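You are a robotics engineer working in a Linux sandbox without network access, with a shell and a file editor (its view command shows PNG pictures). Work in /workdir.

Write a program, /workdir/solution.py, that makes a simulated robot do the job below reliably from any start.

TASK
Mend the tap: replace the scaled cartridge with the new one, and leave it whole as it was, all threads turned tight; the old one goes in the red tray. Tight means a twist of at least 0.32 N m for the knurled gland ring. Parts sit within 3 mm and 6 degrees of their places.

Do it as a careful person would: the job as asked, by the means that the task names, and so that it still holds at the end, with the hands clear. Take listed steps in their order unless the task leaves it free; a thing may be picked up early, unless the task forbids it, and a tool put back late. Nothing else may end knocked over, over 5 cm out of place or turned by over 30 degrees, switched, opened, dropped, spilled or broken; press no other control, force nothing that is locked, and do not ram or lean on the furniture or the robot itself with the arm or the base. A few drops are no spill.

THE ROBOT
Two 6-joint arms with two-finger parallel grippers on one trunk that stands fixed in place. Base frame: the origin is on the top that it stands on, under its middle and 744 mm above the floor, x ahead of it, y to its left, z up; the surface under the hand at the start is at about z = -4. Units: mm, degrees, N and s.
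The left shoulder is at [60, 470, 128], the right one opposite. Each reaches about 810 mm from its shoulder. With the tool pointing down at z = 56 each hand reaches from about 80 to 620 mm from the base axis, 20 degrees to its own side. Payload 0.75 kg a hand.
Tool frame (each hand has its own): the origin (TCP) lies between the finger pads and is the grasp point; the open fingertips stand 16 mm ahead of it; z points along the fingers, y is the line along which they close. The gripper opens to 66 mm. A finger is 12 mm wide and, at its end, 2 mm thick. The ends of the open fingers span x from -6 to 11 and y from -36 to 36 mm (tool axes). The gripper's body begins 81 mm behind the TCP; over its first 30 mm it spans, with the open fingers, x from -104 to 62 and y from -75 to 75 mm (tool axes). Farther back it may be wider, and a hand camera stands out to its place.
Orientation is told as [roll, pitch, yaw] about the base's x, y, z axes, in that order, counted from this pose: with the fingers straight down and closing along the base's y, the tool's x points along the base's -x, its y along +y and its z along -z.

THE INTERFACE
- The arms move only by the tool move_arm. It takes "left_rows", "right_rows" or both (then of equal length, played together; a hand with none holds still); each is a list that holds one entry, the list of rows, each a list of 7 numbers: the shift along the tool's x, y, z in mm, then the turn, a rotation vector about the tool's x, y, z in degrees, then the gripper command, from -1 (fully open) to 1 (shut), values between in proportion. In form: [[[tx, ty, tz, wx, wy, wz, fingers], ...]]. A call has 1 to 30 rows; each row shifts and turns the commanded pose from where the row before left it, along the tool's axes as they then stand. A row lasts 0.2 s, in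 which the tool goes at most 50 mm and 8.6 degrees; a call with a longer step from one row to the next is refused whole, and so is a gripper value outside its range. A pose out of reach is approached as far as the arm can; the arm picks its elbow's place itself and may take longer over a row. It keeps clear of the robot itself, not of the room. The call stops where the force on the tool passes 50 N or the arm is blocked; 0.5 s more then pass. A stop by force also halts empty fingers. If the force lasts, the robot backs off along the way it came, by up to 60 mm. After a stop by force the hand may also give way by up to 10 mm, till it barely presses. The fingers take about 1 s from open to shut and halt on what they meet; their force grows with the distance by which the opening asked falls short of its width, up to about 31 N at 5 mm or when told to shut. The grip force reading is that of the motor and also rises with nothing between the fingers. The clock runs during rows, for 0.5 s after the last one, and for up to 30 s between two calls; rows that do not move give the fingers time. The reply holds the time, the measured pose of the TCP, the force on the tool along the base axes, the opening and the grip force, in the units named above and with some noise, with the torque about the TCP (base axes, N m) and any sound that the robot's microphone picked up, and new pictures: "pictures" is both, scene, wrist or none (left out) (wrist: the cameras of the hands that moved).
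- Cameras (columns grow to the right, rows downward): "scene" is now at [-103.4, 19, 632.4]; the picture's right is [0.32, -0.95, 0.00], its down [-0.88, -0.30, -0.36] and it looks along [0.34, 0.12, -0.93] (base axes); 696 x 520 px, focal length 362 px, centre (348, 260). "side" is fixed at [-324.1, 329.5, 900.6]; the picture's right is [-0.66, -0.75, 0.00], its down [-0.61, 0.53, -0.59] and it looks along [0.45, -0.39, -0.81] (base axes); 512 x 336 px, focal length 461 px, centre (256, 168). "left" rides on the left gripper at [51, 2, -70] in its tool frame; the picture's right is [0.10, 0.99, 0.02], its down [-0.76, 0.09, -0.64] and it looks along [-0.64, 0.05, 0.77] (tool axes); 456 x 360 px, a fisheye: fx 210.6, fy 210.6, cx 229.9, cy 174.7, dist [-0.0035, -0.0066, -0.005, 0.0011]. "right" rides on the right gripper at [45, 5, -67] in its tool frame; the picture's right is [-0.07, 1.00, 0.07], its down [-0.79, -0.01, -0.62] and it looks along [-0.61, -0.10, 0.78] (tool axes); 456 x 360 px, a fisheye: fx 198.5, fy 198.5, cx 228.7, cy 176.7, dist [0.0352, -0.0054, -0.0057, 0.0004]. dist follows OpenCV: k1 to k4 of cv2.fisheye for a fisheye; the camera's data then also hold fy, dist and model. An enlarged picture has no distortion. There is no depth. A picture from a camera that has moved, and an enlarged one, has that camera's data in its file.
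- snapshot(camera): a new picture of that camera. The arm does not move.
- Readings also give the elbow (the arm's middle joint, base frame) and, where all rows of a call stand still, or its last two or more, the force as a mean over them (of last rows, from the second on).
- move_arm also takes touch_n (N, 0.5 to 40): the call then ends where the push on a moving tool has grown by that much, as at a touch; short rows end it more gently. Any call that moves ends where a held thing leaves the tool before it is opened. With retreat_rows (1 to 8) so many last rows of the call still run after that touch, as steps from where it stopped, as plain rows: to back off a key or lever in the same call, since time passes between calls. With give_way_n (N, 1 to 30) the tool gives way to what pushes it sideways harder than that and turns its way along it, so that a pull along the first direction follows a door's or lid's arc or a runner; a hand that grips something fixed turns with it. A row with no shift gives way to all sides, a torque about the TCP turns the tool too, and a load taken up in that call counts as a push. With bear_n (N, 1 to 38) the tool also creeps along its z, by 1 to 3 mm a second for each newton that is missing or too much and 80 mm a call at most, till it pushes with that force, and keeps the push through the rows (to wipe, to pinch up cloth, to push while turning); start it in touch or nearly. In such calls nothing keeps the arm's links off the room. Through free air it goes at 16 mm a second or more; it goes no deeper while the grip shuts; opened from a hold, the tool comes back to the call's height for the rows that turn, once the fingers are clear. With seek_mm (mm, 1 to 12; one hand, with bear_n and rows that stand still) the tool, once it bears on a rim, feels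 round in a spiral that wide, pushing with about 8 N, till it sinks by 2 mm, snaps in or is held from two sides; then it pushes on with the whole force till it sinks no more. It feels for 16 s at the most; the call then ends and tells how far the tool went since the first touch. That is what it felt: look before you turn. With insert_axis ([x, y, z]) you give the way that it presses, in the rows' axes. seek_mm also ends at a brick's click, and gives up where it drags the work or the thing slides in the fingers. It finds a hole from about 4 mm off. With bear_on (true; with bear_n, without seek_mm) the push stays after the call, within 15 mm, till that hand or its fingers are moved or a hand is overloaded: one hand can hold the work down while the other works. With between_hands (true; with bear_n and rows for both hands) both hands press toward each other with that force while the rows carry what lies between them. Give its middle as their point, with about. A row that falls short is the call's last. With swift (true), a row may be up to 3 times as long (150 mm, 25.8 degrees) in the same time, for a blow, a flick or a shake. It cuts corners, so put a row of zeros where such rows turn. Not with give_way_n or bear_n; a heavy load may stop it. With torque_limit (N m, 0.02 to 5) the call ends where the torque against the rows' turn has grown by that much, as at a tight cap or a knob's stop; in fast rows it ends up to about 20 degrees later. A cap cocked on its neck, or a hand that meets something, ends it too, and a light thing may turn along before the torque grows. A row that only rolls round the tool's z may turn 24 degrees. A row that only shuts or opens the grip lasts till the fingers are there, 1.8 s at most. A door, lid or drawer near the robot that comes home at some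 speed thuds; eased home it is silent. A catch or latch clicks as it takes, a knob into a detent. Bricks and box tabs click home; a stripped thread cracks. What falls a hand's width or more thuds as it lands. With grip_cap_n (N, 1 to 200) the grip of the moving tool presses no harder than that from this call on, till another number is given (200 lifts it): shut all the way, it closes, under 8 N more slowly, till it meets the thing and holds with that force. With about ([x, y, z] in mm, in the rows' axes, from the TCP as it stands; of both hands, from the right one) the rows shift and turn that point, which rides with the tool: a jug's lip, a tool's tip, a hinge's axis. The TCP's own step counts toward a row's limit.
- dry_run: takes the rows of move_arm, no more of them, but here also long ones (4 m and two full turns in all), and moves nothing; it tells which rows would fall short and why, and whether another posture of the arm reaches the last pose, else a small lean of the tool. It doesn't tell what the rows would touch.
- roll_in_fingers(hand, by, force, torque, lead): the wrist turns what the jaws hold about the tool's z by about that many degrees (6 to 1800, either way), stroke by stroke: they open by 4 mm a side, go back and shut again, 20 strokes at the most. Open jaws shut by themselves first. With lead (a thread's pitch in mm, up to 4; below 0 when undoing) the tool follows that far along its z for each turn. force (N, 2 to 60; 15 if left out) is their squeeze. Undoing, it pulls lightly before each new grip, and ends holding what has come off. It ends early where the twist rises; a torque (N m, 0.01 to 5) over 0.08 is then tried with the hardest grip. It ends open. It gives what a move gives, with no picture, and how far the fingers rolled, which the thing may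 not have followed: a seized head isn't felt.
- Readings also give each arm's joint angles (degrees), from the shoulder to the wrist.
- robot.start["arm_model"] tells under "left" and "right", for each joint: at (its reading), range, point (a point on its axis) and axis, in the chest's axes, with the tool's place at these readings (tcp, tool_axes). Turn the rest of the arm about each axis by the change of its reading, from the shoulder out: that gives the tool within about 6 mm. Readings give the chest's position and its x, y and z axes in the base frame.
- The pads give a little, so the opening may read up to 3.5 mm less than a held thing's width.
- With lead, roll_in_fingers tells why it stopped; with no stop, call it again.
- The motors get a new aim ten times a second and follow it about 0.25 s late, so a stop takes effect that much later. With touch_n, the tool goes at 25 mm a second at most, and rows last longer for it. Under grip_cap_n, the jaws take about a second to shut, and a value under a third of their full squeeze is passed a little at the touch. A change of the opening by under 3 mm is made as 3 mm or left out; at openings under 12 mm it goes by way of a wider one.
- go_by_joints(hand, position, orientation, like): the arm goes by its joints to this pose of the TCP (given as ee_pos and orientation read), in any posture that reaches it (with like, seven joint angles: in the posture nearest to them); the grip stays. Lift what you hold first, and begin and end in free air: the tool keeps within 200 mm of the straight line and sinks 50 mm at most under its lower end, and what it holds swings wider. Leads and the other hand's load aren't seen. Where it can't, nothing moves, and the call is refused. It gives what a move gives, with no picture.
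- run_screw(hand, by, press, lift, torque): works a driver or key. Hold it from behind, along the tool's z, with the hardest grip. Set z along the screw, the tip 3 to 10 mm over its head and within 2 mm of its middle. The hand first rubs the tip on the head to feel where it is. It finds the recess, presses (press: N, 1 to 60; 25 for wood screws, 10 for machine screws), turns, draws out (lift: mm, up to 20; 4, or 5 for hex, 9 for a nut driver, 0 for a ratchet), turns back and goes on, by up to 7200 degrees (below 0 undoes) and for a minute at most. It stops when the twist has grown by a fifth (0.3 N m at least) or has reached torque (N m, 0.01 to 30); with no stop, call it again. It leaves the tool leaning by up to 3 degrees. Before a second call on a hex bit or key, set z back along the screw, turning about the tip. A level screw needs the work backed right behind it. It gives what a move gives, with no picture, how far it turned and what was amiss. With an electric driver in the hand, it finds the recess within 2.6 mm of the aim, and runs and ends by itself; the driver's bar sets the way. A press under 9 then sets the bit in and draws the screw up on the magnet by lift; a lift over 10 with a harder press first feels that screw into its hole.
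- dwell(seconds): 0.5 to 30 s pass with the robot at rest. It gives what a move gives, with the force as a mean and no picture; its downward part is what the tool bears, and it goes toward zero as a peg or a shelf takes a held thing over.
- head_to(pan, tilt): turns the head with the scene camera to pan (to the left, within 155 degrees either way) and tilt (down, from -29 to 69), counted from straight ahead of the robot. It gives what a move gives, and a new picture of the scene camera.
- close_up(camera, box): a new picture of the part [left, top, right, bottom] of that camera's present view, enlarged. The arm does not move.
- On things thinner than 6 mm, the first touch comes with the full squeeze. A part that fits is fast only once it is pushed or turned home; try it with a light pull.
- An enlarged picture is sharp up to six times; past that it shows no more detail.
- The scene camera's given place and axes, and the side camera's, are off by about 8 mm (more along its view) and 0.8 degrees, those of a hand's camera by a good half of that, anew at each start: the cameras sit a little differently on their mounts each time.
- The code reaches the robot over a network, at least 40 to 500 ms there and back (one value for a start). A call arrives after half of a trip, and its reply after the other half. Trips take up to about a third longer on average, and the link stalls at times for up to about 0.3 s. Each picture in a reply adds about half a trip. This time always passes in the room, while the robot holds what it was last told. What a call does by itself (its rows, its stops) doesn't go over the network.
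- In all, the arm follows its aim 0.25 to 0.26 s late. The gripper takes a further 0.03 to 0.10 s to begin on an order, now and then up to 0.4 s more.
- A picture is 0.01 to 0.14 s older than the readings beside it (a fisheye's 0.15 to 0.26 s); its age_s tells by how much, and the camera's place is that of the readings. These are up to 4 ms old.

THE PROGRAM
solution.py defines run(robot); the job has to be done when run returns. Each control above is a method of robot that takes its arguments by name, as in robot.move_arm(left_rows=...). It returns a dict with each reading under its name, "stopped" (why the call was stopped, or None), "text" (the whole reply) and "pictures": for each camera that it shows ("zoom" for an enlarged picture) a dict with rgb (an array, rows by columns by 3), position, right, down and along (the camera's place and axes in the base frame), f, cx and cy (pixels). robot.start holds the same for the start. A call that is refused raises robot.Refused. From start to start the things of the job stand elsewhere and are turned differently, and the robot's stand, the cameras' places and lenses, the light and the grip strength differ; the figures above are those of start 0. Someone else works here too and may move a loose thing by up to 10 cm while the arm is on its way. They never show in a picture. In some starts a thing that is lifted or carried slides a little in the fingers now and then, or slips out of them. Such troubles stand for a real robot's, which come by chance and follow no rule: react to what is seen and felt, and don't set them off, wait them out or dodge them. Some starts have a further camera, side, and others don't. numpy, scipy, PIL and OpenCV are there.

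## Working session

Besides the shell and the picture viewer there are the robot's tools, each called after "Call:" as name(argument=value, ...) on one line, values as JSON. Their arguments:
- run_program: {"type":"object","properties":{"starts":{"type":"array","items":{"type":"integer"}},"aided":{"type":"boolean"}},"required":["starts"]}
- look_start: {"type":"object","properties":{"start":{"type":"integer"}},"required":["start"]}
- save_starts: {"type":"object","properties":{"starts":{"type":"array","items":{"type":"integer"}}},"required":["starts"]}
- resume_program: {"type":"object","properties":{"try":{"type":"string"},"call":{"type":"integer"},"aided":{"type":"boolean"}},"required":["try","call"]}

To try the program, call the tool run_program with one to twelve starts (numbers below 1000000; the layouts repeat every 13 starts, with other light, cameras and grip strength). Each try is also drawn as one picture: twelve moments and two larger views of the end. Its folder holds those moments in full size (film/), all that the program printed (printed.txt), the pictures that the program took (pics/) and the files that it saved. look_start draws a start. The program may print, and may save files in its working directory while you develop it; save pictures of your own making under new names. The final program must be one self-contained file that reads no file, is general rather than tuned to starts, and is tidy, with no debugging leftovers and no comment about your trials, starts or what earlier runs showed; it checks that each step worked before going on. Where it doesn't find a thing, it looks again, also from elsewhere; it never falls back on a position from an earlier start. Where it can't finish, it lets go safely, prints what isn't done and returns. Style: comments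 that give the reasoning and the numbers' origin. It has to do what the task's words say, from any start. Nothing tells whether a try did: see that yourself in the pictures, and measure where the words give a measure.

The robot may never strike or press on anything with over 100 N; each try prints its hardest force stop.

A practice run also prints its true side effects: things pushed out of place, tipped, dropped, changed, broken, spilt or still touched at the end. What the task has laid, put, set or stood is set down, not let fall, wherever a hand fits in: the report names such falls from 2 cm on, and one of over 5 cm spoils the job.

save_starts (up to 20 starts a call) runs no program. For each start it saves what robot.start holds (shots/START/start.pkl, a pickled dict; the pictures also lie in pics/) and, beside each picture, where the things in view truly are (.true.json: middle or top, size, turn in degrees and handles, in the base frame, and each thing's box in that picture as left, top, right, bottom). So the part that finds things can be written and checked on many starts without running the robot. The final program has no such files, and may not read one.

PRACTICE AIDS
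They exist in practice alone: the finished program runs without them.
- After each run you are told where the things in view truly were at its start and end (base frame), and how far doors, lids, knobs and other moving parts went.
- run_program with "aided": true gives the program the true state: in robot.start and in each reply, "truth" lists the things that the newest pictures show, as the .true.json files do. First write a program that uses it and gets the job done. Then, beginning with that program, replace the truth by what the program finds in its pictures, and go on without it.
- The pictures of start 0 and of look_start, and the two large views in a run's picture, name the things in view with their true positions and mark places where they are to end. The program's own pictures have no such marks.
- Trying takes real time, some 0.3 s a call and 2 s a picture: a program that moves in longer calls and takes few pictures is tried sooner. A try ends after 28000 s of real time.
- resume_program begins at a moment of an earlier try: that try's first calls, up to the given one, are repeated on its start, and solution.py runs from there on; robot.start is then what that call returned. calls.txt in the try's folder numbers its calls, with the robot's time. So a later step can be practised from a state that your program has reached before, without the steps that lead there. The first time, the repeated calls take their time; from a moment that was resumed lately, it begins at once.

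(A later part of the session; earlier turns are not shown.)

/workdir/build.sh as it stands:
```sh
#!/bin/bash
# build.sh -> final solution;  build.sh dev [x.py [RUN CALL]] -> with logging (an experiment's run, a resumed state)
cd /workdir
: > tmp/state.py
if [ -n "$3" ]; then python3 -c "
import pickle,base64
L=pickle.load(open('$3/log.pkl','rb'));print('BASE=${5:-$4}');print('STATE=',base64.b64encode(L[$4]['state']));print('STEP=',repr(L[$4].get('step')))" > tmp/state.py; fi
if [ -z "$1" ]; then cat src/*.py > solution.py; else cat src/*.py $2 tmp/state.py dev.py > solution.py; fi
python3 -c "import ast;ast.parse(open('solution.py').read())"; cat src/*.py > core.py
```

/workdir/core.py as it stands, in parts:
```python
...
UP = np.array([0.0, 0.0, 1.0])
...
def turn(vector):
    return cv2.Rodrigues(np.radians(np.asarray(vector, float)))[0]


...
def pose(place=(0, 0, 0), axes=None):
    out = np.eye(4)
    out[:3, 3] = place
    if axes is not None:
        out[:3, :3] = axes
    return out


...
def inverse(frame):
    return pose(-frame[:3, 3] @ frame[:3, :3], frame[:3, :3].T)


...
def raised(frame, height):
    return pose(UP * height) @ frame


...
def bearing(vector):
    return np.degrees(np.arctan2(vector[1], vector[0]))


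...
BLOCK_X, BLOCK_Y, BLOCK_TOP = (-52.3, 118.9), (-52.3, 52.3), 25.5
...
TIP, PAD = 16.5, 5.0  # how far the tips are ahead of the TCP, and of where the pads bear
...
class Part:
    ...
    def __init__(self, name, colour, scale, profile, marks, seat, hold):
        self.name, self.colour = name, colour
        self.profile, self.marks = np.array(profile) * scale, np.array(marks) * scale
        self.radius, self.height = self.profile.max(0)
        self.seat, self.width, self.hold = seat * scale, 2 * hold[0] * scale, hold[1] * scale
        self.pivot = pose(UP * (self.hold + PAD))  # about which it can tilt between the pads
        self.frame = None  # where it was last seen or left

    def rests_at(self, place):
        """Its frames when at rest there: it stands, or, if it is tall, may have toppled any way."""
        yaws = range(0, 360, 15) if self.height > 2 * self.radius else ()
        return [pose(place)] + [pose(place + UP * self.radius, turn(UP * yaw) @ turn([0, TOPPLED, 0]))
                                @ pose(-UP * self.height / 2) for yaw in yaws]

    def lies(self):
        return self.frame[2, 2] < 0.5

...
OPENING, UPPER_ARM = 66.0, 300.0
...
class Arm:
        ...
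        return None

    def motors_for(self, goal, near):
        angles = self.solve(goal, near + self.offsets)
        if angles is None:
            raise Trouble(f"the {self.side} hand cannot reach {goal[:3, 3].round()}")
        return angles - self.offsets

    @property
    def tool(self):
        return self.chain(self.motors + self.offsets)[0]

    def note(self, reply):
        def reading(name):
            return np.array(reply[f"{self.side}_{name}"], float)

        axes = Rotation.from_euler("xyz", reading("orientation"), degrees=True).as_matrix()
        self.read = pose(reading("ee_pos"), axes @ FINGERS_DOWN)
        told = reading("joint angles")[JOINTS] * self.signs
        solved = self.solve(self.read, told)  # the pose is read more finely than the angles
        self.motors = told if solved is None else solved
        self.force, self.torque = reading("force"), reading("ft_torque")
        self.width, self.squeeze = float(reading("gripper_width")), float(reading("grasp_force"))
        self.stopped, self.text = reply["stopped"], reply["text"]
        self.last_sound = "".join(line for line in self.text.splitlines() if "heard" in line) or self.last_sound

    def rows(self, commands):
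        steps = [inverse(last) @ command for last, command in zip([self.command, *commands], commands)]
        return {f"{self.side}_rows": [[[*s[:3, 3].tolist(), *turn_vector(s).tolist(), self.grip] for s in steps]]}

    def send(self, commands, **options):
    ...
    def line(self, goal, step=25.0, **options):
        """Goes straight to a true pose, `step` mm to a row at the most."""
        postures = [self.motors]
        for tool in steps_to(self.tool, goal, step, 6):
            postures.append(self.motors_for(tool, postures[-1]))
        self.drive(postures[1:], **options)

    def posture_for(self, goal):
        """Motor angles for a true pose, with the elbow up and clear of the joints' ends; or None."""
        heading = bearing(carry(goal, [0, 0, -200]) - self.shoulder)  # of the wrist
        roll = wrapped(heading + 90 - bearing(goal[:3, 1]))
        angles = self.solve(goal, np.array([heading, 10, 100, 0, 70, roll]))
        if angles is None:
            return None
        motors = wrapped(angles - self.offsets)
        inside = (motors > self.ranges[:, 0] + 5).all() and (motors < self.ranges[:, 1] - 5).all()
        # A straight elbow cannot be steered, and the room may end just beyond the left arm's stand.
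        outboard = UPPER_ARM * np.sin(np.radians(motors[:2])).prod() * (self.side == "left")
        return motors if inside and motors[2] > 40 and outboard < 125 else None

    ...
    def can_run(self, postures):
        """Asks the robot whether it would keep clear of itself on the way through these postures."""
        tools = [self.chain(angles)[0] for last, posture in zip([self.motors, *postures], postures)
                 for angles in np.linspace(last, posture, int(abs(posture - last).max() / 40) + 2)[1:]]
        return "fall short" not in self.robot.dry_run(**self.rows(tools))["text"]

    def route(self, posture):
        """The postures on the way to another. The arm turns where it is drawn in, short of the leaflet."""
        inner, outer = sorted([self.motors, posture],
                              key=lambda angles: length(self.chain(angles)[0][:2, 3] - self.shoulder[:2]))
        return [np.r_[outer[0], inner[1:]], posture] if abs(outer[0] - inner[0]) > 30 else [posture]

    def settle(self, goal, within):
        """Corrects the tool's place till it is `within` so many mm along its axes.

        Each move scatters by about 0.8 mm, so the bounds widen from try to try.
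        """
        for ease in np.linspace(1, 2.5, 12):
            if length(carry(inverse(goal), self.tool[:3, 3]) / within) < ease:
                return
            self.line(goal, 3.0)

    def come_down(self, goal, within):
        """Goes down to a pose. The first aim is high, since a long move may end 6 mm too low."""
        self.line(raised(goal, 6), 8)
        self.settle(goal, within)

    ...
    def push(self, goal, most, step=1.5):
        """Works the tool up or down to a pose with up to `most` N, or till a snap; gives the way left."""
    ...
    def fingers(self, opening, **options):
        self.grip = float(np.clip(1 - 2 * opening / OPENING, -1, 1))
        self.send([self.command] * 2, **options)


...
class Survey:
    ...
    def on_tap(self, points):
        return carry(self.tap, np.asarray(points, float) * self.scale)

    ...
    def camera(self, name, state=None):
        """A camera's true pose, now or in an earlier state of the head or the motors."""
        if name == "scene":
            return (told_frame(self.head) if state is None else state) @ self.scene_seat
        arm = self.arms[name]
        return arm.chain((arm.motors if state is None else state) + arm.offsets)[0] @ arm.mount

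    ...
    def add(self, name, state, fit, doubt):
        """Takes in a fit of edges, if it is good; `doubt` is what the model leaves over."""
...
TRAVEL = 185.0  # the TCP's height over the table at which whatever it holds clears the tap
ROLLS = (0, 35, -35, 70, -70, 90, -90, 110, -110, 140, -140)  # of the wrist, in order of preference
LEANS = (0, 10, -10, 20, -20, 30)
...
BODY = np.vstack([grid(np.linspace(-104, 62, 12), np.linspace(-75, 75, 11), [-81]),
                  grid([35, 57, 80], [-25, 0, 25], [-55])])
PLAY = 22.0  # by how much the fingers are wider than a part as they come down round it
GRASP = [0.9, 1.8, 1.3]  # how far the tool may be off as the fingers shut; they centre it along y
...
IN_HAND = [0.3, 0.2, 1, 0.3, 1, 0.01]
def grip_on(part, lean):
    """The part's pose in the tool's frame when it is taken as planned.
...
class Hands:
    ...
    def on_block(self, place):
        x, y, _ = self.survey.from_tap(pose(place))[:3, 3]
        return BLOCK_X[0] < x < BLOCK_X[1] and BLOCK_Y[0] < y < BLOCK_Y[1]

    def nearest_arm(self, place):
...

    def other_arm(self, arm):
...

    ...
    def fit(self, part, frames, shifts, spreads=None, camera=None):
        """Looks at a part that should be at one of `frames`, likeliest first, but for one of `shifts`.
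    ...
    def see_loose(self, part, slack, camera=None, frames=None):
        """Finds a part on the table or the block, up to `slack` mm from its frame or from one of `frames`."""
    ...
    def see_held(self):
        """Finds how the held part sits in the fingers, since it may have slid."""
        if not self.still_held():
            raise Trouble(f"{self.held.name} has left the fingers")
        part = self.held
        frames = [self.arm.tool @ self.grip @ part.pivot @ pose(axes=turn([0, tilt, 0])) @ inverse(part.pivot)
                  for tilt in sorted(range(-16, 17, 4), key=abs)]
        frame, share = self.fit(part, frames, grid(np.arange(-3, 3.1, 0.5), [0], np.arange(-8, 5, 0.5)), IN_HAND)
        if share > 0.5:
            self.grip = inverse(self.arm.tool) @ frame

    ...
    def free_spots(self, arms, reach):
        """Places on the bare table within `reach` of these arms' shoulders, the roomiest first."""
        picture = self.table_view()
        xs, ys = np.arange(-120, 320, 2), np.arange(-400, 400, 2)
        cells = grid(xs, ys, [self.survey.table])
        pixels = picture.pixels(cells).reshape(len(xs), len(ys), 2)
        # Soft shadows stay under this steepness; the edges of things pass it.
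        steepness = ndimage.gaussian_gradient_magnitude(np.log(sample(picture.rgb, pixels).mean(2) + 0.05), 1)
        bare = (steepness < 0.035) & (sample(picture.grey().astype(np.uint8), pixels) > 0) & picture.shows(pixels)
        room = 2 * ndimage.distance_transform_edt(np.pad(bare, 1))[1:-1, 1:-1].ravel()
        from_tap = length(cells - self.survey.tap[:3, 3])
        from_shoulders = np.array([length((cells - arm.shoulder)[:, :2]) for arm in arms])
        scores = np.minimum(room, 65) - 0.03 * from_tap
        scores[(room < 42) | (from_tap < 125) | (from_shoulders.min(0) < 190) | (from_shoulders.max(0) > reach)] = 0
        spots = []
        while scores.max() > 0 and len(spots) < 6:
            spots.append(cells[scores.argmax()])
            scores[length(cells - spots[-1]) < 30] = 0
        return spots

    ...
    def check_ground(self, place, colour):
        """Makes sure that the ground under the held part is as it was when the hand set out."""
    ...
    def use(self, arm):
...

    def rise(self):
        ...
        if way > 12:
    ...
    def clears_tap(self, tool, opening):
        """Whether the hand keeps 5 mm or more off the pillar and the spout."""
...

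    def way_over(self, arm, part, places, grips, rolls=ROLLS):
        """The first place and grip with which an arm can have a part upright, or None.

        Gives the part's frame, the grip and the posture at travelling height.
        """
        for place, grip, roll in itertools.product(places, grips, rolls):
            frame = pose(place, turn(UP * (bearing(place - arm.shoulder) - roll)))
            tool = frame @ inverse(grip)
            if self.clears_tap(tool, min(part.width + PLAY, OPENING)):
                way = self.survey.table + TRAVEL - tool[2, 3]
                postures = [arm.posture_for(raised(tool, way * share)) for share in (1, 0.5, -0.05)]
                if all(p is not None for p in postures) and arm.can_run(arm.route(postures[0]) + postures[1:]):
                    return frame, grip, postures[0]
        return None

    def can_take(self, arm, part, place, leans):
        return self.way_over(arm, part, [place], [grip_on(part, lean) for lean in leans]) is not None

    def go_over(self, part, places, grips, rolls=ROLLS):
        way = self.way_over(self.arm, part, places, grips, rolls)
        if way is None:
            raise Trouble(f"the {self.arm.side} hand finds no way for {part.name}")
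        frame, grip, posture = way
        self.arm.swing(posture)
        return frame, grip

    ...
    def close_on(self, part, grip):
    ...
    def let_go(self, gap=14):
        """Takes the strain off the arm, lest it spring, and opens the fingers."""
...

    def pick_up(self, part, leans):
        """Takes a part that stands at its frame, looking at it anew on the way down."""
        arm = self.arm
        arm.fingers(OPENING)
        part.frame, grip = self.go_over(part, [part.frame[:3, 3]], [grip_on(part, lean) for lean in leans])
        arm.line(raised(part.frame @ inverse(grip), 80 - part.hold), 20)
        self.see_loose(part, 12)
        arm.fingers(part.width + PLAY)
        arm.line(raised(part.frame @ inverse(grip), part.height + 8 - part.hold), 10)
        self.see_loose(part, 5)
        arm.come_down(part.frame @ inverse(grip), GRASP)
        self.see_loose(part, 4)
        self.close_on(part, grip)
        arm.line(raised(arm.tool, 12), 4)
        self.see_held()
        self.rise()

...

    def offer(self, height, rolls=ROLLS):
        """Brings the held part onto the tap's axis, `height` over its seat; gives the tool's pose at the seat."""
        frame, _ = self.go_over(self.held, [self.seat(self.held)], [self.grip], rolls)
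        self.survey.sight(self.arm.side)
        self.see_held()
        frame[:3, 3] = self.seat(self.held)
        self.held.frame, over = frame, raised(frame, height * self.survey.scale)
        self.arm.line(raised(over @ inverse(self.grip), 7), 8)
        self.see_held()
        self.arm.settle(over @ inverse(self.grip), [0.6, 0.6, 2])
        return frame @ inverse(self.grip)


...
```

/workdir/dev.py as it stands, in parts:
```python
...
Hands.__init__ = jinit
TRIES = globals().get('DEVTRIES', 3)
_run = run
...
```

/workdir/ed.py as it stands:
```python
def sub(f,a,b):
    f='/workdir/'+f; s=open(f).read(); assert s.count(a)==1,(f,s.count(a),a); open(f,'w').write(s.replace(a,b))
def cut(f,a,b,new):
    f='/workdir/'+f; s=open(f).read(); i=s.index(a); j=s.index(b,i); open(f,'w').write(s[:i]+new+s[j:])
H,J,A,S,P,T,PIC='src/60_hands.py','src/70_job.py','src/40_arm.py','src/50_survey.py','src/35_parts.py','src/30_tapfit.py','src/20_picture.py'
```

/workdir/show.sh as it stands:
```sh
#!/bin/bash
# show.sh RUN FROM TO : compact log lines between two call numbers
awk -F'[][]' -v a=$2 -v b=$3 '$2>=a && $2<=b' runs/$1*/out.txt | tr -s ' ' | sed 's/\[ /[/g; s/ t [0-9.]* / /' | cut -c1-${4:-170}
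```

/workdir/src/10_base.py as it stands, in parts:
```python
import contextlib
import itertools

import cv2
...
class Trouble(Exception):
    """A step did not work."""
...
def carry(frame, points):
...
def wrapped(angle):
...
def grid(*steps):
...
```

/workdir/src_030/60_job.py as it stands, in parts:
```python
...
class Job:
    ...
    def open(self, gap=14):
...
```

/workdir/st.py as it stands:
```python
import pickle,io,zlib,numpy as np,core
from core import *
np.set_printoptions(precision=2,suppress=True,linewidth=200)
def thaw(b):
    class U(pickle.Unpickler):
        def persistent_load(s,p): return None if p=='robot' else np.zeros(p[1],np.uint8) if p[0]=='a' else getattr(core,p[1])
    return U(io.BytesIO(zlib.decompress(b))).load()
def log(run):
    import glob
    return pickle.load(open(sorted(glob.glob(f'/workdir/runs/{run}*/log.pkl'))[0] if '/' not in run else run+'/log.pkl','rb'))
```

View /workdir/tmp/a.png

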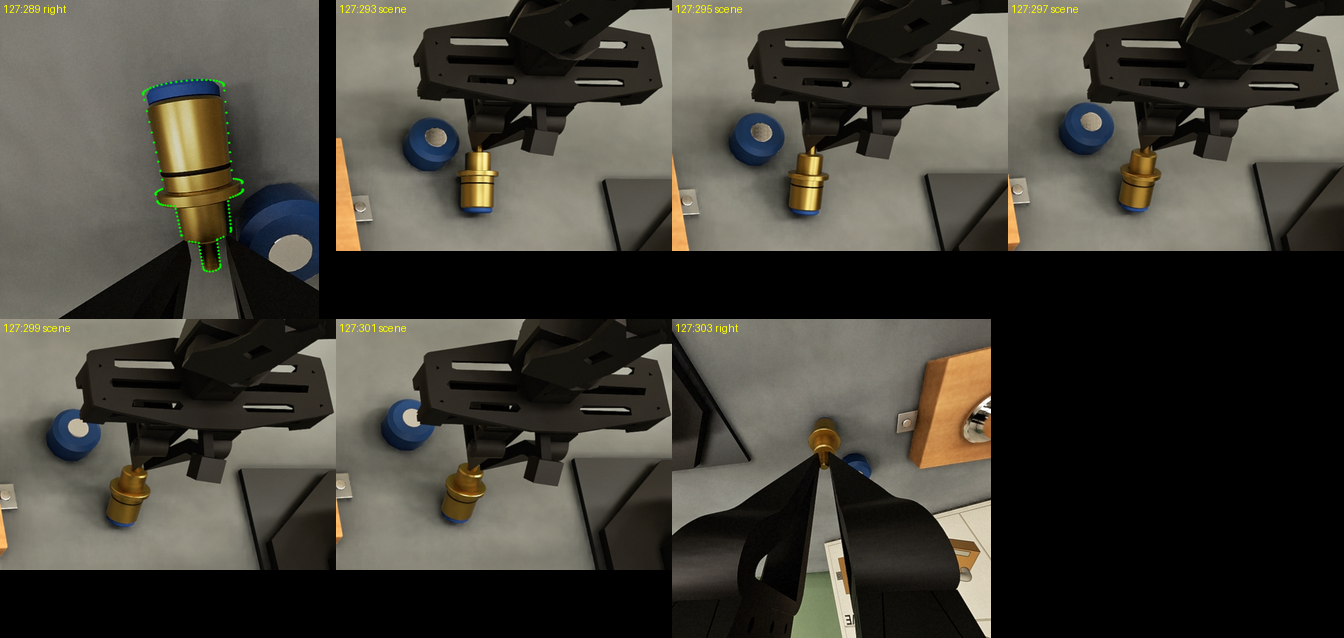

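```bash
cd /workdir && cat > q.py <<'E'
from st import *
import glob,json
for d in sorted(glob.glob('runs/03[23]_*')):
    L=log(d);last={};o=[]
    for i,e in enumerate(L):
        for t in e['r'].get('truth') or []:
            if t['name'] in('leaflet','red tray') and 'centre' in t:
                c=np.array([*t['centre'],t['yaw']]);n=t['name']
                if n in last and abs(c-last[n]).max()>2.5: o.append((i,n,last[n].tolist(),c.tolist()));last[n]=c
                last.setdefault(n,c)
    if o: print(d,o)
seen=set()
for s in range(28):
    for f in glob.glob(f'shots/{s}/pics/*.true.json'):
        J=json.load(open(f)); J=J if isinstance(J,list) else J.get('things',J)
        for t in J:
            if t['name']=='leaflet' and s%13 not in seen: seen.add(s%13);print(s,{k:v for k,v in t.items() if k not in('name','box')})
E
python3 q.py
```

```text
runs/032_start113 [(74, 'leaflet', [283.0, -86.0, 122.0, -87.0], [313.0, -87.0, 122.0, -95.0]), (76, 'leaflet', [313.0, -87.0, 122.0, -95.0], [318.0, -88.0, 122.0, -96.0])]
runs/033_start126 [(141, 'leaflet', [283.0, -86.0, 122.0, -87.0], [294.0, -109.0, 122.0, -90.0])]
0 {'centre': [316.0, -243.0, 121.0], 'size': [396.0, 182.0, 250.0], 'yaw': -82.0, 'tilt': 0, 'foot_top_z': [-4.0, 246.0]}
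1 {'centre': [336.0, -167.0, 132.0], 'size': [442.0, 203.0, 279.0], 'yaw': -92.0, 'tilt': 0, 'foot_top_z': [-8.0, 271.0]}
2 {'centre': [358.0, -244.0, 125.0], 'size': [427.0, 196.0, 270.0], 'yaw': -69.0, 'tilt': 0, 'foot_top_z': [-10.0, 260.0]}
3 {'centre': [324.0, -73.0, 126.0], 'size': [401.0, 184.0, 253.0], 'yaw': -104.0, 'tilt': 0, 'foot_top_z': [0.0, 253.0]}
4 {'centre': [342.0, -169.0, 121.0], 'size': [414.0, 190.0, 262.0], 'yaw': -84.0, 'tilt': 0, 'foot_top_z': [-10.0, 252.0]}
5 {'centre': [328.0, -225.0, 120.0], 'size': [405.0, 186.0, 256.0], 'yaw': -85.0, 'tilt': 0, 'foot_top_z': [-8.0, 248.0]}
6 {'centre': [369.0, -219.0, 133.0], 'size': [453.0, 208.0, 286.0], 'yaw': -107.0, 'tilt': 0, 'foot_top_z': [-10.0, 277.0]}
7 {'centre': [363.0, -194.0, 123.0], 'size': [403.0, 185.0, 254.0], 'yaw': -70.0, 'tilt': 0, 'foot_top_z': [-4.0, 250.0]}
8 {'centre': [379.0, -125.0, 123.0], 'size': [412.0, 189.0, 260.0], 'yaw': -105.0, 'tilt': 0, 'foot_top_z': [-7.0, 253.0]}
10 {'centre': [437.0, -69.0, 131.0], 'size': [431.0, 198.0, 272.0], 'yaw': -69.0, 'tilt': 0, 'foot_top_z': [-5.0, 267.0]}
11 {'centre': [359.0, -267.0, 131.0], 'size': [420.0, 193.0, 265.0], 'yaw': -89.0, 'tilt': 0, 'foot_top_z': [-2.0, 263.0]}
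12 {'centre': [401.0, -256.0, 136.0], 'size': [432.0, 198.0, 273.0], 'yaw': -109.0, 'tilt': 0, 'foot_top_z': [-1.0, 272.0]}
```

```bash
cd /workdir && ./show.sh 032_start113 70 80 130;  ./show.sh 033_start126 136 143 130; rm -f tmp/a.png; python3 p2.py 3 1 032_113:5,26,74 033_126:141 033_120:5 033_132:5 033_122:5 2>&1 | tail -1;  python3 p2.py 3 1 032_113:5,26,74 033_126:141 033_133:5 033_132:5
```

```text
[70] SEE held knob share 0.88 moved [0.14 -0.07 -0.34] [-0.24 -0.51] centre [96.7 118.7 174.1] tilt 0.1 ([93.0, 120.0, 171.0], 0)
[72] l [247.7 187.6 182.1] [0.4 0.7 -56.2] F [8.3 -14.1 3.4] Tz 0.03 w 36.8 32.2
[74] l [248.7 185.4 40.1] [0.1 -0. -57. ] F [0.2 -3.7 7.7] Tz -0.08 w 36.8 32.2
[75] SEE held knob share 0.88 moved [0.13 0.04 -0.12] [0.1 -0.02] centre [247.8 186.8 33.1] tilt 0.6 ([243.0, 189.0, 29.0], 0)
[76] l [247.6 186.2 23.4] [0.1 -0. -56.5] F [1.1 -2.6 7.1] Tz -0.05 w 36.8 32.5
[77] l [246.7 187.9 22.4] [0.1 0.3 -56.5] F [1.7 -4.5 4.9] Tz -0.07 w 36.8 32.4
[78] l [246.5 188.2 21.2] [0.1 0.5 -56.4] F [-4.4 5.9 2. ] Tz -0.01 w 36.8 32.7
[79] l [246.6 188.3 20.3] [0.1 0.6 -56.3] F [-2.3 2.1 5.3] Tz 0.04 w 36.8 32.4
[80] l [247. 188.1 20.2] [0.1 0.4 -56.2] F [0.6 -2.5 6.4] Tz 0.04 w 36.8 33.1
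[136] l [95.4 117.5 180.4] [0.1 -0.6 65.5] F [-0.2 -0.2 -10.2] Tz -0.03 w 44.1 32.8
[137] SEE held ring share 0.87 moved [-0.94 -0.07 -0.21] [0.23 -0.31] centre [95.1 116.6 169.8] tilt 0.9 ([93.0, 119.0, 168.0], 0)
[139] l [255.4 191.3 184.2] [-0.5 0.4 -54.8] F [7.6 -13. 1.2] Tz 0.04 w 44.1 33.0
[141] l [258.2 190.7 40.7] [-0.1 -0. -54.8] F [2.1 -2.6 6.4] Tz -0.02 w 44.1 32.7
[142] SEE held ring share 0.86 moved [0.1 -0.07 -0.19] [-0.17 0.02] centre [257.5 191.4 29.9] tilt 0.3 ([254.0, 195.0, 26.0], 0)
[143] l [256. 189.8 24.4] [-0.1 -0. -54.8] F [2.3 -1.6 6.4] Tz -0.03 w 44.1 32.8
IndexError: list index out of range
```

View /workdir/tmp/a.png

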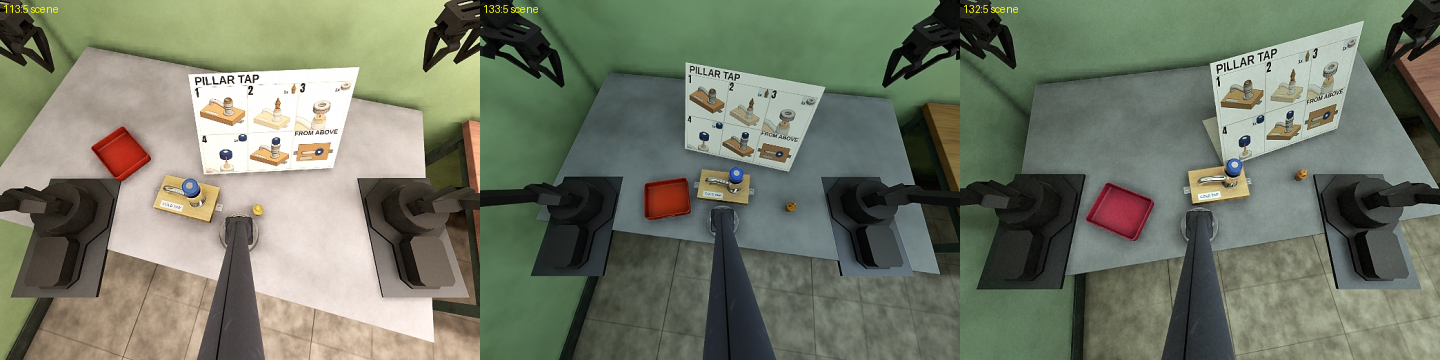

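```bash
cd /workdir && cat > q.py <<'E'
from st import *
L=log('033_start122'); J=thaw(L[180]['state']); arm=J.arm
print(J.grip, J.survey.tap[:3,3], arm.offsets)
for x in (100,90,80,70,60,50,40):
  for y in (-35,-38):
    place=J.survey.on_tap([x,y,BLOCK_TOP]); o=[]
    for roll in ROLLS:
        frame = pose(place, turn(UP * (bearing(place - arm.shoulder) - roll))); tool=frame@inverse(J.grip)
        way = J.survey.table + TRAVEL - tool[2, 3]
        o.append(('c' if J.clears_tap(tool,41) else '-')+''.join('p' if arm.posture_for(raised(tool, way * s)) is not None else '-' for s in (1,.5,-.05)))
    print(x,y,place.round(),*o)
print([e['n'] for e in L[178:186]])
E
python3 q.py
```

```text
[[-1.    0.    0.08  0.54]
 [-0.    1.   -0.01  0.88]
 [-0.08 -0.01 -1.   49.4 ]
 [ 0.    0.    0.    1.  ]] [116.93 -21.58  -4.08] [ 2.02  0.43 -0.58 -3.45 -0.36  0.77]
100 -35 [165.  73.  21.] ---- ---- ---p c--p ---p c--p --pp --pp c-pp --pp --pp
100 -38 [168.  72.  21.] ---- ---- ---p c--p ---p c--p --pp c-pp c-pp --pp --pp
90 -35 [164.  63.  21.] ---p ---p ---p c-pp --pp c-pp --pp --pp c-pp -ppp -ppp
90 -38 [167.  62.  21.] ---p ---p ---p c-pp --pp c-pp --pp --pp c-pp -ppp -ppp
80 -35 [163.  53.  21.] ---p --pp --pp c-pp --pp c-pp --pp -ppp -ppp -ppp -ppp
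80 -38 [165.  52.  21.] ---p --pp --pp c-pp --pp c-pp --pp -ppp -ppp -ppp -ppp
70 -35 [161.  43.  21.] --pp --pp --pp --pp -ppp -ppp -ppp -ppp -ppp -ppp -ppp
70 -38 [164.  42.  21.] --pp --pp --pp --pp -ppp cppp -ppp -ppp -ppp -ppp -ppp
60 -35 [160.  33.  21.] --pp --pp -ppp -ppp -ppp -ppp -ppp -ppp -ppp -ppp -ppp
60 -38 [163.  33.  21.] --pp --pp -ppp -ppp -ppp -ppp -ppp -ppp -ppp -ppp -ppp
50 -35 [158.  23.  21.] -ppp -ppp -ppp -ppp -ppp -ppp -ppp -ppp -ppp -ppp -ppp
50 -38 [161.  23.  21.] -ppp -ppp -ppp -ppp -ppp -ppp -ppp -ppp -ppp -ppp -ppp
40 -35 [157.  13.  21.] -ppp -ppp -ppp -ppp -ppp -ppp -ppp -ppp -ppp -ppp -ppp
40 -38 [160.  13.  21.] -ppp -ppp -ppp -ppp -ppp -ppp -ppp -ppp -ppp -ppp -ppp
['move_arm', 'move_arm', 'close_up', 'move_arm', 'head_to', 'head_to', 'close_up', 'dry_run']
```

```bash
cd /workdir && python3 - <<'E'
from ed import *
sub('src/10_base.py',"import contextlib\n","import contextlib\nimport copy\n")
sub(P,'''        self.pivot = pose(UP * (self.hold + PAD))  # about which it can tilt between the pads
''','')
sub(P,'''    def rests_at(self''','''    @property
    def pivot(self):
        """Where the pads bear on it; it can tilt about that."""
        return pose(UP * (self.hold + PAD))

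    def by_stem(self):
        """The same cartridge, to be taken at its very top."""
        stem = copy.copy(self)
        stem.width, stem.hold = 2 * self.profile[-1, 0], self.height - 2 * PAD
        return stem

    def tilted(self, frame, angle):
        return frame @ self.pivot @ pose(axes=turn([0, angle, 0])) @ inverse(self.pivot)

    def rests_at(self''')
sub(H,'''        frames = [self.arm.tool @ self.grip @ part.pivot @ pose(axes=turn([0, tilt, 0])) @ inverse(part.pivot)
                  for tilt in sorted(range(-16, 17, 4), key=abs)]
        frame, share = self.fit(part, frames, grid(np.arange(-3, 3.1, 0.5), [0], np.arange(-8, 5, 0.5)), IN_HAND)
''','''        frames = [part.tilted(self.arm.tool @ self.grip, tilt) for tilt in sorted(range(-16, 17, 4), key=abs)]
        shifts = grid(np.arange(-3, 3.1, 0.5), [0], np.arange(-8, 5, 0.5)) @ frames[0][:3, :3].T
        frame, share = self.fit(part, frames, shifts, IN_HAND)
''')
sub(H,"ROLLS = (0, 35, -35, 70, -70, 90, -90, 110, -110, 140, -140)  #","ROLLS = sorted(range(-160, 161, 10), key=abs)  #")
sub(A,"motors[2] > 40","motors[2] > 32")
sub(A,'''                return
            self.line(goal, 3.0)
''','''                return
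            if self.force[2] > 22:  # friction alone reads up to 15 N
                raise Trouble(f"the {self.side} hand has landed on something")
            self.line(goal, 3.0)
''')
cut(H,'    def way_over','    def can_take','''    def overreach(self, tool):
        """How far the hand's body reaches beyond the block, where the leaflet may stand, leaning back."""
        x, _, z = carry(tool, BODY).T
        return (x - 0.4 * (z - self.survey.table)).max() - self.survey.tap[0, 3] - BLOCK_Y[1] - 20

    def way_over(self, arm, part, places, grips, rolls=ROLLS):
        """The first place and grip with which an arm can have a part upright, or None.

        Gives the part's frame, the grip and the posture at travelling height.
        """
        for place, grip in ((place, grip) for place in places for grip in grips):
            frames = [pose(place, turn(UP * (bearing(place - arm.shoulder) - roll))) for roll in rolls]
            for frame in sorted(frames, key=lambda frame: max(self.overreach(frame @ inverse(grip)) // 10, -1)):
                tool = frame @ inverse(grip)
                if self.clears_tap(tool, min(part.width + PLAY, OPENING)):
                    way = self.survey.table + TRAVEL - tool[2, 3]
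                    postures = [arm.posture_for(raised(tool, way * share)) for share in (1, 0.5, -0.05)]
                    if all(p is not None for p in postures) and arm.can_run(arm.route(postures[0]) + postures[1:]):
                        return frame, grip, postures[0]
        return None

''')
sub(H,"scores = np.minimum(room, 65) - 0.03 * from_tap\n","ahead = np.maximum(cells[:, 0] - self.survey.tap[0, 3], 0)  # toward the leaflet\n        scores = np.minimum(room, 65) - 0.03 * from_tap - 0.25 * ahead\n")
cut(H,'    def pick_up','    def offer','''    def reach_for(self, part, grip, play):
        """Brings the fingers, `play` wider than a loose part, down round it, looking at it anew on the way."""
        arm = self.arm
        for height, slack in ((80 - part.hold * (not part.lies()), 12), (32, 5)):
            arm.line(raised(part.frame @ inverse(grip), height), 15)
            self.see_loose(part, slack)
        arm.fingers(part.width + play)
        arm.come_down(part.frame @ inverse(grip), GRASP)
        self.see_loose(part, 4)

    def pick_up(self, part, leans):
        """Takes a part that stands at its frame."""
        self.arm.fingers(OPENING)
        part.frame, grip = self.go_over(part, [part.frame[:3, 3]], [grip_on(part, lean) for lean in leans])
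        self.reach_for(part, grip, PLAY)
        self.close_on(part, grip)
        self.arm.line(raised(self.arm.tool, 12), 4)
        self.see_held()
        self.rise()

    def lower_to(self, frame):
        """Stands the held part, which is just over that frame, on the ground there."""
        self.see_held()
        goal = frame @ inverse(self.grip)
        self.arm.line(raised(goal, 5), 5)
        if self.arm.push(raised(goal, -9), 5) < 0.5:
            raise Trouble(f"there is nothing under {self.held.name}")
        self.held.frame = frame
        self.let_go()
        self.rise()

    def set_down(self, places, colour=None):
        """Stands the held part at the first of these places that the hand can get to."""
        frame, _ = self.go_over(self.held, places, [self.grip])
        if not self.on_block(frame[:3, 3]):
            self.check_ground(frame[:3, 3], colour)
        self.arm.line(raised(frame @ inverse(self.grip), 20), 15)
        self.lower_to(frame)

    def stand_up(self, part):
        """Lifts a toppled cartridge by its stem, which it holds so lightly that the body swings under it."""
        stem = part.by_stem()
        place = (stem.frame @ stem.pivot)[:3, 3] - stem.pivot[:3, 3]  # as if it hung there already
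        self.use(self.nearest_arm(place))
        arm = self.arm
        arm.fingers(OPENING)
        rolls = wrapped(bearing(place - arm.shoulder) - bearing(stem.frame[:3, 2]) + np.array([0, 180]))
        upright, grip = self.go_over(stem, [place], [grip_on(stem, lean) for lean in LEANS], rolls)
        self.reach_for(stem, grip @ inverse(upright) @ stem.frame, 8)
        upright[:3, 3] = carry(stem.frame, UP * stem.height / 2) - UP * stem.radius - 8 * stem.frame[:3, 2] * [1, 1, 0]
        try:
            arm.fingers(0, grip_cap_n=1)
            arm.line(raised(upright @ inverse(grip), 7), 3, load=0)
        finally:
            arm.fingers(0, grip_cap_n=200)
        # Friction leaves it about 10 degrees short of upright.
        self.held, self.grip = stem, stem.tilted(grip, 10 * np.sign(upright[:3, 0] @ stem.frame[:3, 2]))
        self.lower_to(upright)
        part.frame = upright

    def meeting_places(self):
        """Where both hands reach: that is little more than the middle line, where the block usually is."""
        for side in (-38, 38):
            spots = self.survey.on_tap(grid(range(60, 101, 10), [side], [BLOCK_TOP]))
            yield from sorted(spots[abs(spots[:, 1]) < 70], key=lambda spot: abs(spot[1]))
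        yield from self.free_spots(self.arms.values(), 530)

    def fetch(self, part, arm, leans=LEANS):
        """Gets a loose or held part into that hand; the other one passes it on if need be."""
        if not self.held:
            if part.lies():
                self.stand_up(part)
            self.use(arm if self.can_take(arm, part, part.frame[:3, 3], leans) else self.other_arm(arm))
            self.pick_up(part, leans)
        if self.arm is not arm:
            self.set_down(self.meeting_places())
            self.use(arm)
            self.pick_up(part, leans)

''')
sub(H,'''                self.stand_up(part)
            self.use(arm if self.can_take(arm, part, part.frame[:3, 3], leans) else self.other_arm(arm))
''','''                self.stand_up(part)
            self.use(arm)
            if not self.way_over(part, [part.frame[:3, 3]], [grip_on(part, lean) for lean in leans]):
                self.use(self.other_arm(arm))
''')
cut(H,'    def can_take','    def go_over','')
sub(H,"def way_over(self, arm, part,","def way_over(self, part,")
sub(H,"with which an arm can have","with which the working hand can have")
sub(H,"        for place, grip in ((","        arm = self.arm\n        for place, grip in ((")
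sub(H,"self.way_over(self.arm, part,","self.way_over(part,")
sub('dev.py',"'DEVTRIES', 3","'DEVTRIES', 4")
E
./build.sh dev
```

```text
(no output)
```

Call:
run_program(starts=[106,122,125,126,127,129,132,134,135,136,137,138], aided=true)

```text
start 106: the program ran to its end; ended at 523 s after 301 calls; force stops 0; side effects: cw cartridge old is still touched; picture: runs/036_start106/film.png
truly, at the start (base frame, mm): new cartridge middle [158.0, -313.0, 22.0], turned -94.0 degrees; knurled gland ring middle [137.0, -90.0, 88.0], turned 109.0 degrees; blue tap knob middle [137.0, -90.0, 119.0], turned -81.0 degrees; red tray top [48.0, 228.0, -6.0], turned -111.0 degrees; leaflet middle [358.0, -244.0, 125.0], turned -69.0 degrees
truly, at the end (base frame, mm): new cartridge middle [158.0, -313.0, 22.0], turned -94.0 degrees; knurled gland ring middle [26.0, -165.0, -2.0], turned 38.0 degrees; blue tap knob middle [99.0, -222.0, 2.0], turned -29.0 degrees; scaled cartridge middle [154.0, 128.0, 139.0], turned -154.0 degrees; red tray top [48.0, 228.0, -6.0], turned -111.0 degrees; red tray middle [48.0, 228.0, 5.0], turned -111.0 degrees; leaflet middle [358.0, -244.0, 125.0], turned -69.0 degrees
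234 bin_old Trouble: stopped in row 7 (left hand): the held thing left the tool; the commanded pose is now the measured one
269 bin_old Trouble: there is nothing under the old cartridge
276 bin_old Trouble: the place for the old cartridge has changed
281 bin_old Trouble: the place for the old cartridge has changed
286 withdraw Trouble: the place for the old cartridge has changed
291 withdraw Trouble: the place for the old cartridge has changed
296 withdraw Trouble: the place for the old cartridge has changed
301 withdraw Trouble: the place for the old cartridge has changed
Not done: put the old cartridge in the red tray; fit the new cartridge; screw the gland ring tight; press the knob on; leave the old cartridge in the red tray; get the hands clear

start 122: the program ran to its end; ended at 651 s after 457 calls; force stops 0; side effects: none; picture: runs/036_start122/film.png
truly, at the start (base frame, mm): new cartridge middle [36.0, -243.0, 24.0], turned -102.0 degrees; knurled gland ring middle [121.0, -21.0, 90.0], turned -5.0 degrees; blue tap knob middle [121.0, -21.0, 122.0], turned -99.0 degrees; scaled cartridge middle [121.0, -21.0, 93.0], turned -99.0 degrees; red tray top [176.0, 265.0, -4.0], turned -109.0 degrees; leaflet middle [328.0, -225.0, 120.0], turned -85.0 degrees; red tray middle [176.0, 265.0, 7.0], turned -109.0 degrees
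truly, at the end (base frame, mm): new cartridge middle [122.0, -21.0, 93.0], turned -112.0 degrees; knurled gland ring middle [121.0, -21.0, 90.0], turned -92.0 degrees; blue tap knob middle [121.0, -21.0, 122.0], turned -99.0 degrees; scaled cartridge middle [175.0, 264.0, 28.0], turned -105.0 degrees; red tray top [176.0, 265.0, -4.0], turned -109.0 degrees; leaflet middle [328.0, -225.0, 120.0], turned -85.0 degrees; red tray middle [176.0, 265.0, 7.0], turned -109.0 degrees
The tap is mended.

start 125: the program ran to its end; ended at 637 s after 446 calls; force stops 0; side effects: none; picture: runs/036_start125/film.png
truly, at the start (base frame, mm): new cartridge middle [141.0, -292.0, 24.0], turned -99.0 degrees; knurled gland ring middle [119.0, -126.0, 89.0], turned 15.0 degrees; blue tap knob middle [119.0, -126.0, 119.0], turned -90.0 degrees; red tray top [80.0, 201.0, -3.0], turned -50.0 degrees; leaflet middle [379.0, -126.0, 123.0], turned -105.0 degrees
truly, at the end (base frame, mm): new cartridge middle [118.0, -127.0, 91.0], turned -95.0 degrees; knurled gland ring middle [119.0, -126.0, 88.0], turned 45.0 degrees; blue tap knob middle [119.0, -126.0, 119.0], turned -85.0 degrees; scaled cartridge middle [79.0, 202.0, 28.0], turned 51.0 degrees; red tray top [80.0, 201.0, -3.0], turned -50.0 degrees; leaflet middle [379.0, -126.0, 123.0], turned -105.0 degrees; red tray middle [80.0, 201.0, 9.0], turned -50.0 degrees
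The tap is mended.

start 126: the program ran to its end; ended at 831 s after 491 calls; force stops 0; side effects: none; picture: runs/036_start126/film.png
truly, at the start (base frame, mm): new cartridge middle [63.0, -52.0, 26.0], turned -111.0 degrees; knurled gland ring middle [93.0, 119.0, 92.0], turned -154.0 degrees; blue tap knob middle [93.0, 119.0, 122.0], turned -105.0 degrees; scaled cartridge middle [93.0, 119.0, 93.0], turned -105.0 degrees; red tray top [248.0, 371.0, -1.0], turned -137.0 degrees; red tray middle [248.0, 371.0, 11.0], turned -137.0 degrees
truly, at the end (base frame, mm): new cartridge middle [93.0, 119.0, 93.0], turned -136.0 degrees; knurled gland ring middle [93.0, 119.0, 90.0], turned -49.0 degrees; blue tap knob middle [93.0, 119.0, 122.0], turned -103.0 degrees; scaled cartridge middle [242.0, 371.0, 30.0], turned -101.0 degrees; red tray top [248.0, 371.0, -1.0], turned -137.0 degrees; red tray middle [248.0, 371.0, 11.0], turned -137.0 degrees; leaflet middle [283.0, -86.0, 122.0], turned -87.0 degrees
The tap is mended.

start 127: the program ran to its end; ended at 720 s after 441 calls; force stops 0; side effects: none; picture: runs/036_start127/film.png
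truly, at the start (base frame, mm): new cartridge middle [98.0, -253.0, 26.0], turned -66.0 degrees; knurled gland ring middle [139.0, -104.0, 92.0], turned -123.0 degrees; blue tap knob middle [139.0, -104.0, 122.0], turned -86.0 degrees; red tray top [125.0, 226.0, -1.0], turned -115.0 degrees; leaflet middle [437.0, -69.0, 131.0], turned -69.0 degrees
truly, at the end (base frame, mm): new cartridge middle [139.0, -104.0, 93.0], turned -70.0 degrees; knurled gland ring middle [139.0, -104.0, 91.0], turned 143.0 degrees; blue tap knob middle [139.0, -104.0, 122.0], turned -84.0 degrees; scaled cartridge middle [120.0, 225.0, 30.0], turned 68.0 degrees; red tray top [125.0, 226.0, -1.0], turned -115.0 degrees; red tray middle [125.0, 226.0, 11.0], turned -115.0 degrees; leaflet middle [437.0, -69.0, 131.0], turned -69.0 degrees
The tap is mended.

start 129: the program ran to its end; ended at 693 s after 439 calls; force stops 0; side effects: none; picture: runs/036_start129/film.png
truly, at the start (base frame, mm): new cartridge middle [127.0, -345.0, 32.0], turned -115.0 degrees; knurled gland ring middle [128.0, -122.0, 100.0], turned -2.0 degrees; blue tap knob middle [128.0, -122.0, 132.0], turned -93.0 degrees; scaled cartridge middle [128.0, -122.0, 102.0], turned -93.0 degrees; red tray top [128.0, 156.0, 3.0], turned -61.0 degrees; leaflet middle [401.0, -256.0, 136.0], turned -109.0 degrees
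truly, at the end (base frame, mm): new cartridge middle [127.0, -121.0, 102.0], turned -98.0 degrees; knurled gland ring middle [128.0, -122.0, 99.0], turned -31.0 degrees; blue tap knob middle [128.0, -122.0, 132.0], turned -87.0 degrees; scaled cartridge middle [124.0, 153.0, 36.0], turned 74.0 degrees; red tray top [128.0, 156.0, 3.0], turned -61.0 degrees; leaflet middle [401.0, -256.0, 136.0], turned -109.0 degrees; red tray middle [128.0, 156.0, 14.0], turned -61.0 degrees
The tap is mended.

start 132: the program ran to its end; ended at 721 s after 461 calls; force stops 0; side effects: none; picture: runs/036_start132/film.png
truly, at the start (base frame, mm): new cartridge middle [158.0, -313.0, 22.0], turned -94.0 degrees; knurled gland ring middle [137.0, -90.0, 88.0], turned 109.0 degrees; blue tap knob middle [137.0, -90.0, 119.0], turned -81.0 degrees; red tray top [48.0, 228.0, -6.0], turned -111.0 degrees; leaflet middle [358.0, -244.0, 125.0], turned -69.0 degrees
truly, at the end (base frame, mm): new cartridge middle [137.0, -90.0, 90.0], turned -96.0 degrees; knurled gland ring middle [137.0, -90.0, 87.0], turned 136.0 degrees; blue tap knob middle [137.0, -90.0, 119.0], turned -84.0 degrees; scaled cartridge middle [47.0, 228.0, 26.0], turned -72.0 degrees; red tray top [48.0, 228.0, -6.0], turned -111.0 degrees; leaflet middle [358.0, -244.0, 125.0], turned -69.0 degrees; red tray middle [48.0, 228.0, 5.0], turned -111.0 degrees
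The tap is mended.

start 134: the program ran to its end; ended at 778 s after 484 calls; force stops 0; side effects: none; picture: runs/036_start134/film.png
truly, at the start (base frame, mm): new cartridge middle [5.0, -339.0, 23.0], turned -99.0 degrees; knurled gland ring middle [114.0, -108.0, 90.0], turned -91.0 degrees; blue tap knob middle [114.0, -108.0, 122.0], turned -91.0 degrees; red tray top [110.0, 204.0, -5.0], turned -86.0 degrees; leaflet middle [342.0, -169.0, 121.0], turned -84.0 degrees
truly, at the end (base frame, mm): new cartridge middle [114.0, -109.0, 93.0], turned -131.0 degrees; knurled gland ring middle [114.0, -108.0, 90.0], turned -76.0 degrees; blue tap knob middle [114.0, -108.0, 122.0], turned -112.0 degrees; scaled cartridge middle [107.0, 202.0, 27.0], turned 77.0 degrees; red tray top [110.0, 204.0, -5.0], turned -86.0 degrees; leaflet middle [342.0, -169.0, 121.0], turned -84.0 degrees; red tray middle [110.0, 204.0, 6.0], turned -86.0 degrees
The tap is mended.

start 135: the program ran to its end; ended at 638 s after 428 calls; force stops 0; side effects: none; picture: runs/036_start135/film.png
truly, at the start (base frame, mm): new cartridge middle [36.0, -243.0, 24.0], turned -102.0 degrees; knurled gland ring middle [121.0, -21.0, 90.0], turned -5.0 degrees; blue tap knob middle [121.0, -21.0, 122.0], turned -99.0 degrees; red tray top [176.0, 265.0, -4.0], turned -109.0 degrees; leaflet middle [328.0, -225.0, 120.0], turned -85.0 degrees; red tray middle [176.0, 265.0, 7.0], turned -109.0 degrees
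truly, at the end (base frame, mm): new cartridge middle [122.0, -21.0, 93.0], turned -115.0 degrees; knurled gland ring middle [121.0, -21.0, 90.0], turned -153.0 degrees; blue tap knob middle [121.0, -21.0, 122.0], turned -98.0 degrees; scaled cartridge middle [174.0, 261.0, 28.0], turned -99.0 degrees; red tray top [177.0, 264.0, -4.0], turned -109.0 degrees; leaflet middle [328.0, -225.0, 120.0], turned -85.0 degrees; red tray middle [177.0, 264.0, 7.0], turned -109.0 degrees
The tap is mended.

start 136: the program ran to its end; ended at 708 s after 494 calls; force stops 0; side effects: none; picture: runs/036_start136/film.png
truly, at the start (base frame, mm): new cartridge middle [140.0, -357.0, 21.0], turned -61.0 degrees; knurled gland ring middle [116.0, -125.0, 87.0], turned -90.0 degrees; blue tap knob middle [116.0, -125.0, 118.0], turned -90.0 degrees; red tray top [92.0, 191.0, -5.0], turned -84.0 degrees; leaflet middle [369.0, -219.0, 133.0], turned -107.0 degrees
truly, at the end (base frame, mm): new cartridge middle [116.0, -126.0, 89.0], turned -57.0 degrees; knurled gland ring middle [116.0, -125.0, 87.0], turned 155.0 degrees; blue tap knob middle [116.0, -125.0, 118.0], turned -90.0 degrees; scaled cartridge middle [90.0, 189.0, 26.0], turned 83.0 degrees; red tray top [92.0, 191.0, -5.0], turned -84.0 degrees; leaflet middle [369.0, -219.0, 133.0], turned -107.0 degrees; red tray middle [92.0, 191.0, 6.0], turned -84.0 degrees
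The tap is mended.

start 137: the program ran to its end; ended at 892 s after 494 calls; force stops 0; side effects: none; picture: runs/036_start137/film.png
truly, at the start (base frame, mm): new cartridge middle [145.0, -345.0, 28.0], turned -105.0 degrees; knurled gland ring middle [130.0, -104.0, 96.0], turned -88.0 degrees; blue tap knob middle [130.0, -104.0, 129.0], turned -88.0 degrees; red tray top [188.0, 110.0, -1.0], turned -100.0 degrees; leaflet middle [363.0, -194.0, 123.0], turned -70.0 degrees
truly, at the end (base frame, mm): new cartridge middle [130.0, -105.0, 99.0], turned -102.0 degrees; knurled gland ring middle [130.0, -104.0, 96.0], turned 99.0 degrees; blue tap knob middle [130.0, -104.0, 129.0], turned -97.0 degrees; scaled cartridge middle [186.0, 107.0, 32.0], turned 66.0 degrees; red tray top [189.0, 109.0, -1.0], turned -100.0 degrees; leaflet middle [363.0, -194.0, 123.0], turned -70.0 degrees; red tray middle [189.0, 109.0, 10.0], turned -100.0 degrees
The tap is mended.

start 138: the program ran to its end; ended at 779 s after 570 calls; force stops 0; side effects: none; picture: runs/036_start138/film.png
truly, at the start (base frame, mm): new cartridge middle [141.0, -292.0, 24.0], turned -99.0 degrees; knurled gland ring middle [119.0, -126.0, 89.0], turned 15.0 degrees; blue tap knob middle [119.0, -126.0, 119.0], turned -90.0 degrees; red tray top [80.0, 201.0, -3.0], turned -50.0 degrees; leaflet middle [379.0, -126.0, 123.0], turned -105.0 degrees
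truly, at the end (base frame, mm): new cartridge middle [119.0, -127.0, 91.0], turned -93.0 degrees; knurled gland ring middle [119.0, -126.0, 88.0], turned 52.0 degrees; blue tap knob middle [119.0, -126.0, 119.0], turned -82.0 degrees; scaled cartridge middle [77.0, 202.0, 28.0], turned 56.0 degrees; red tray top [80.0, 201.0, -3.0], turned -50.0 degrees; leaflet middle [379.0, -126.0, 123.0], turned -105.0 degrees; red tray middle [80.0, 201.0, 9.0], turned -50.0 degrees
The tap is mended.
```

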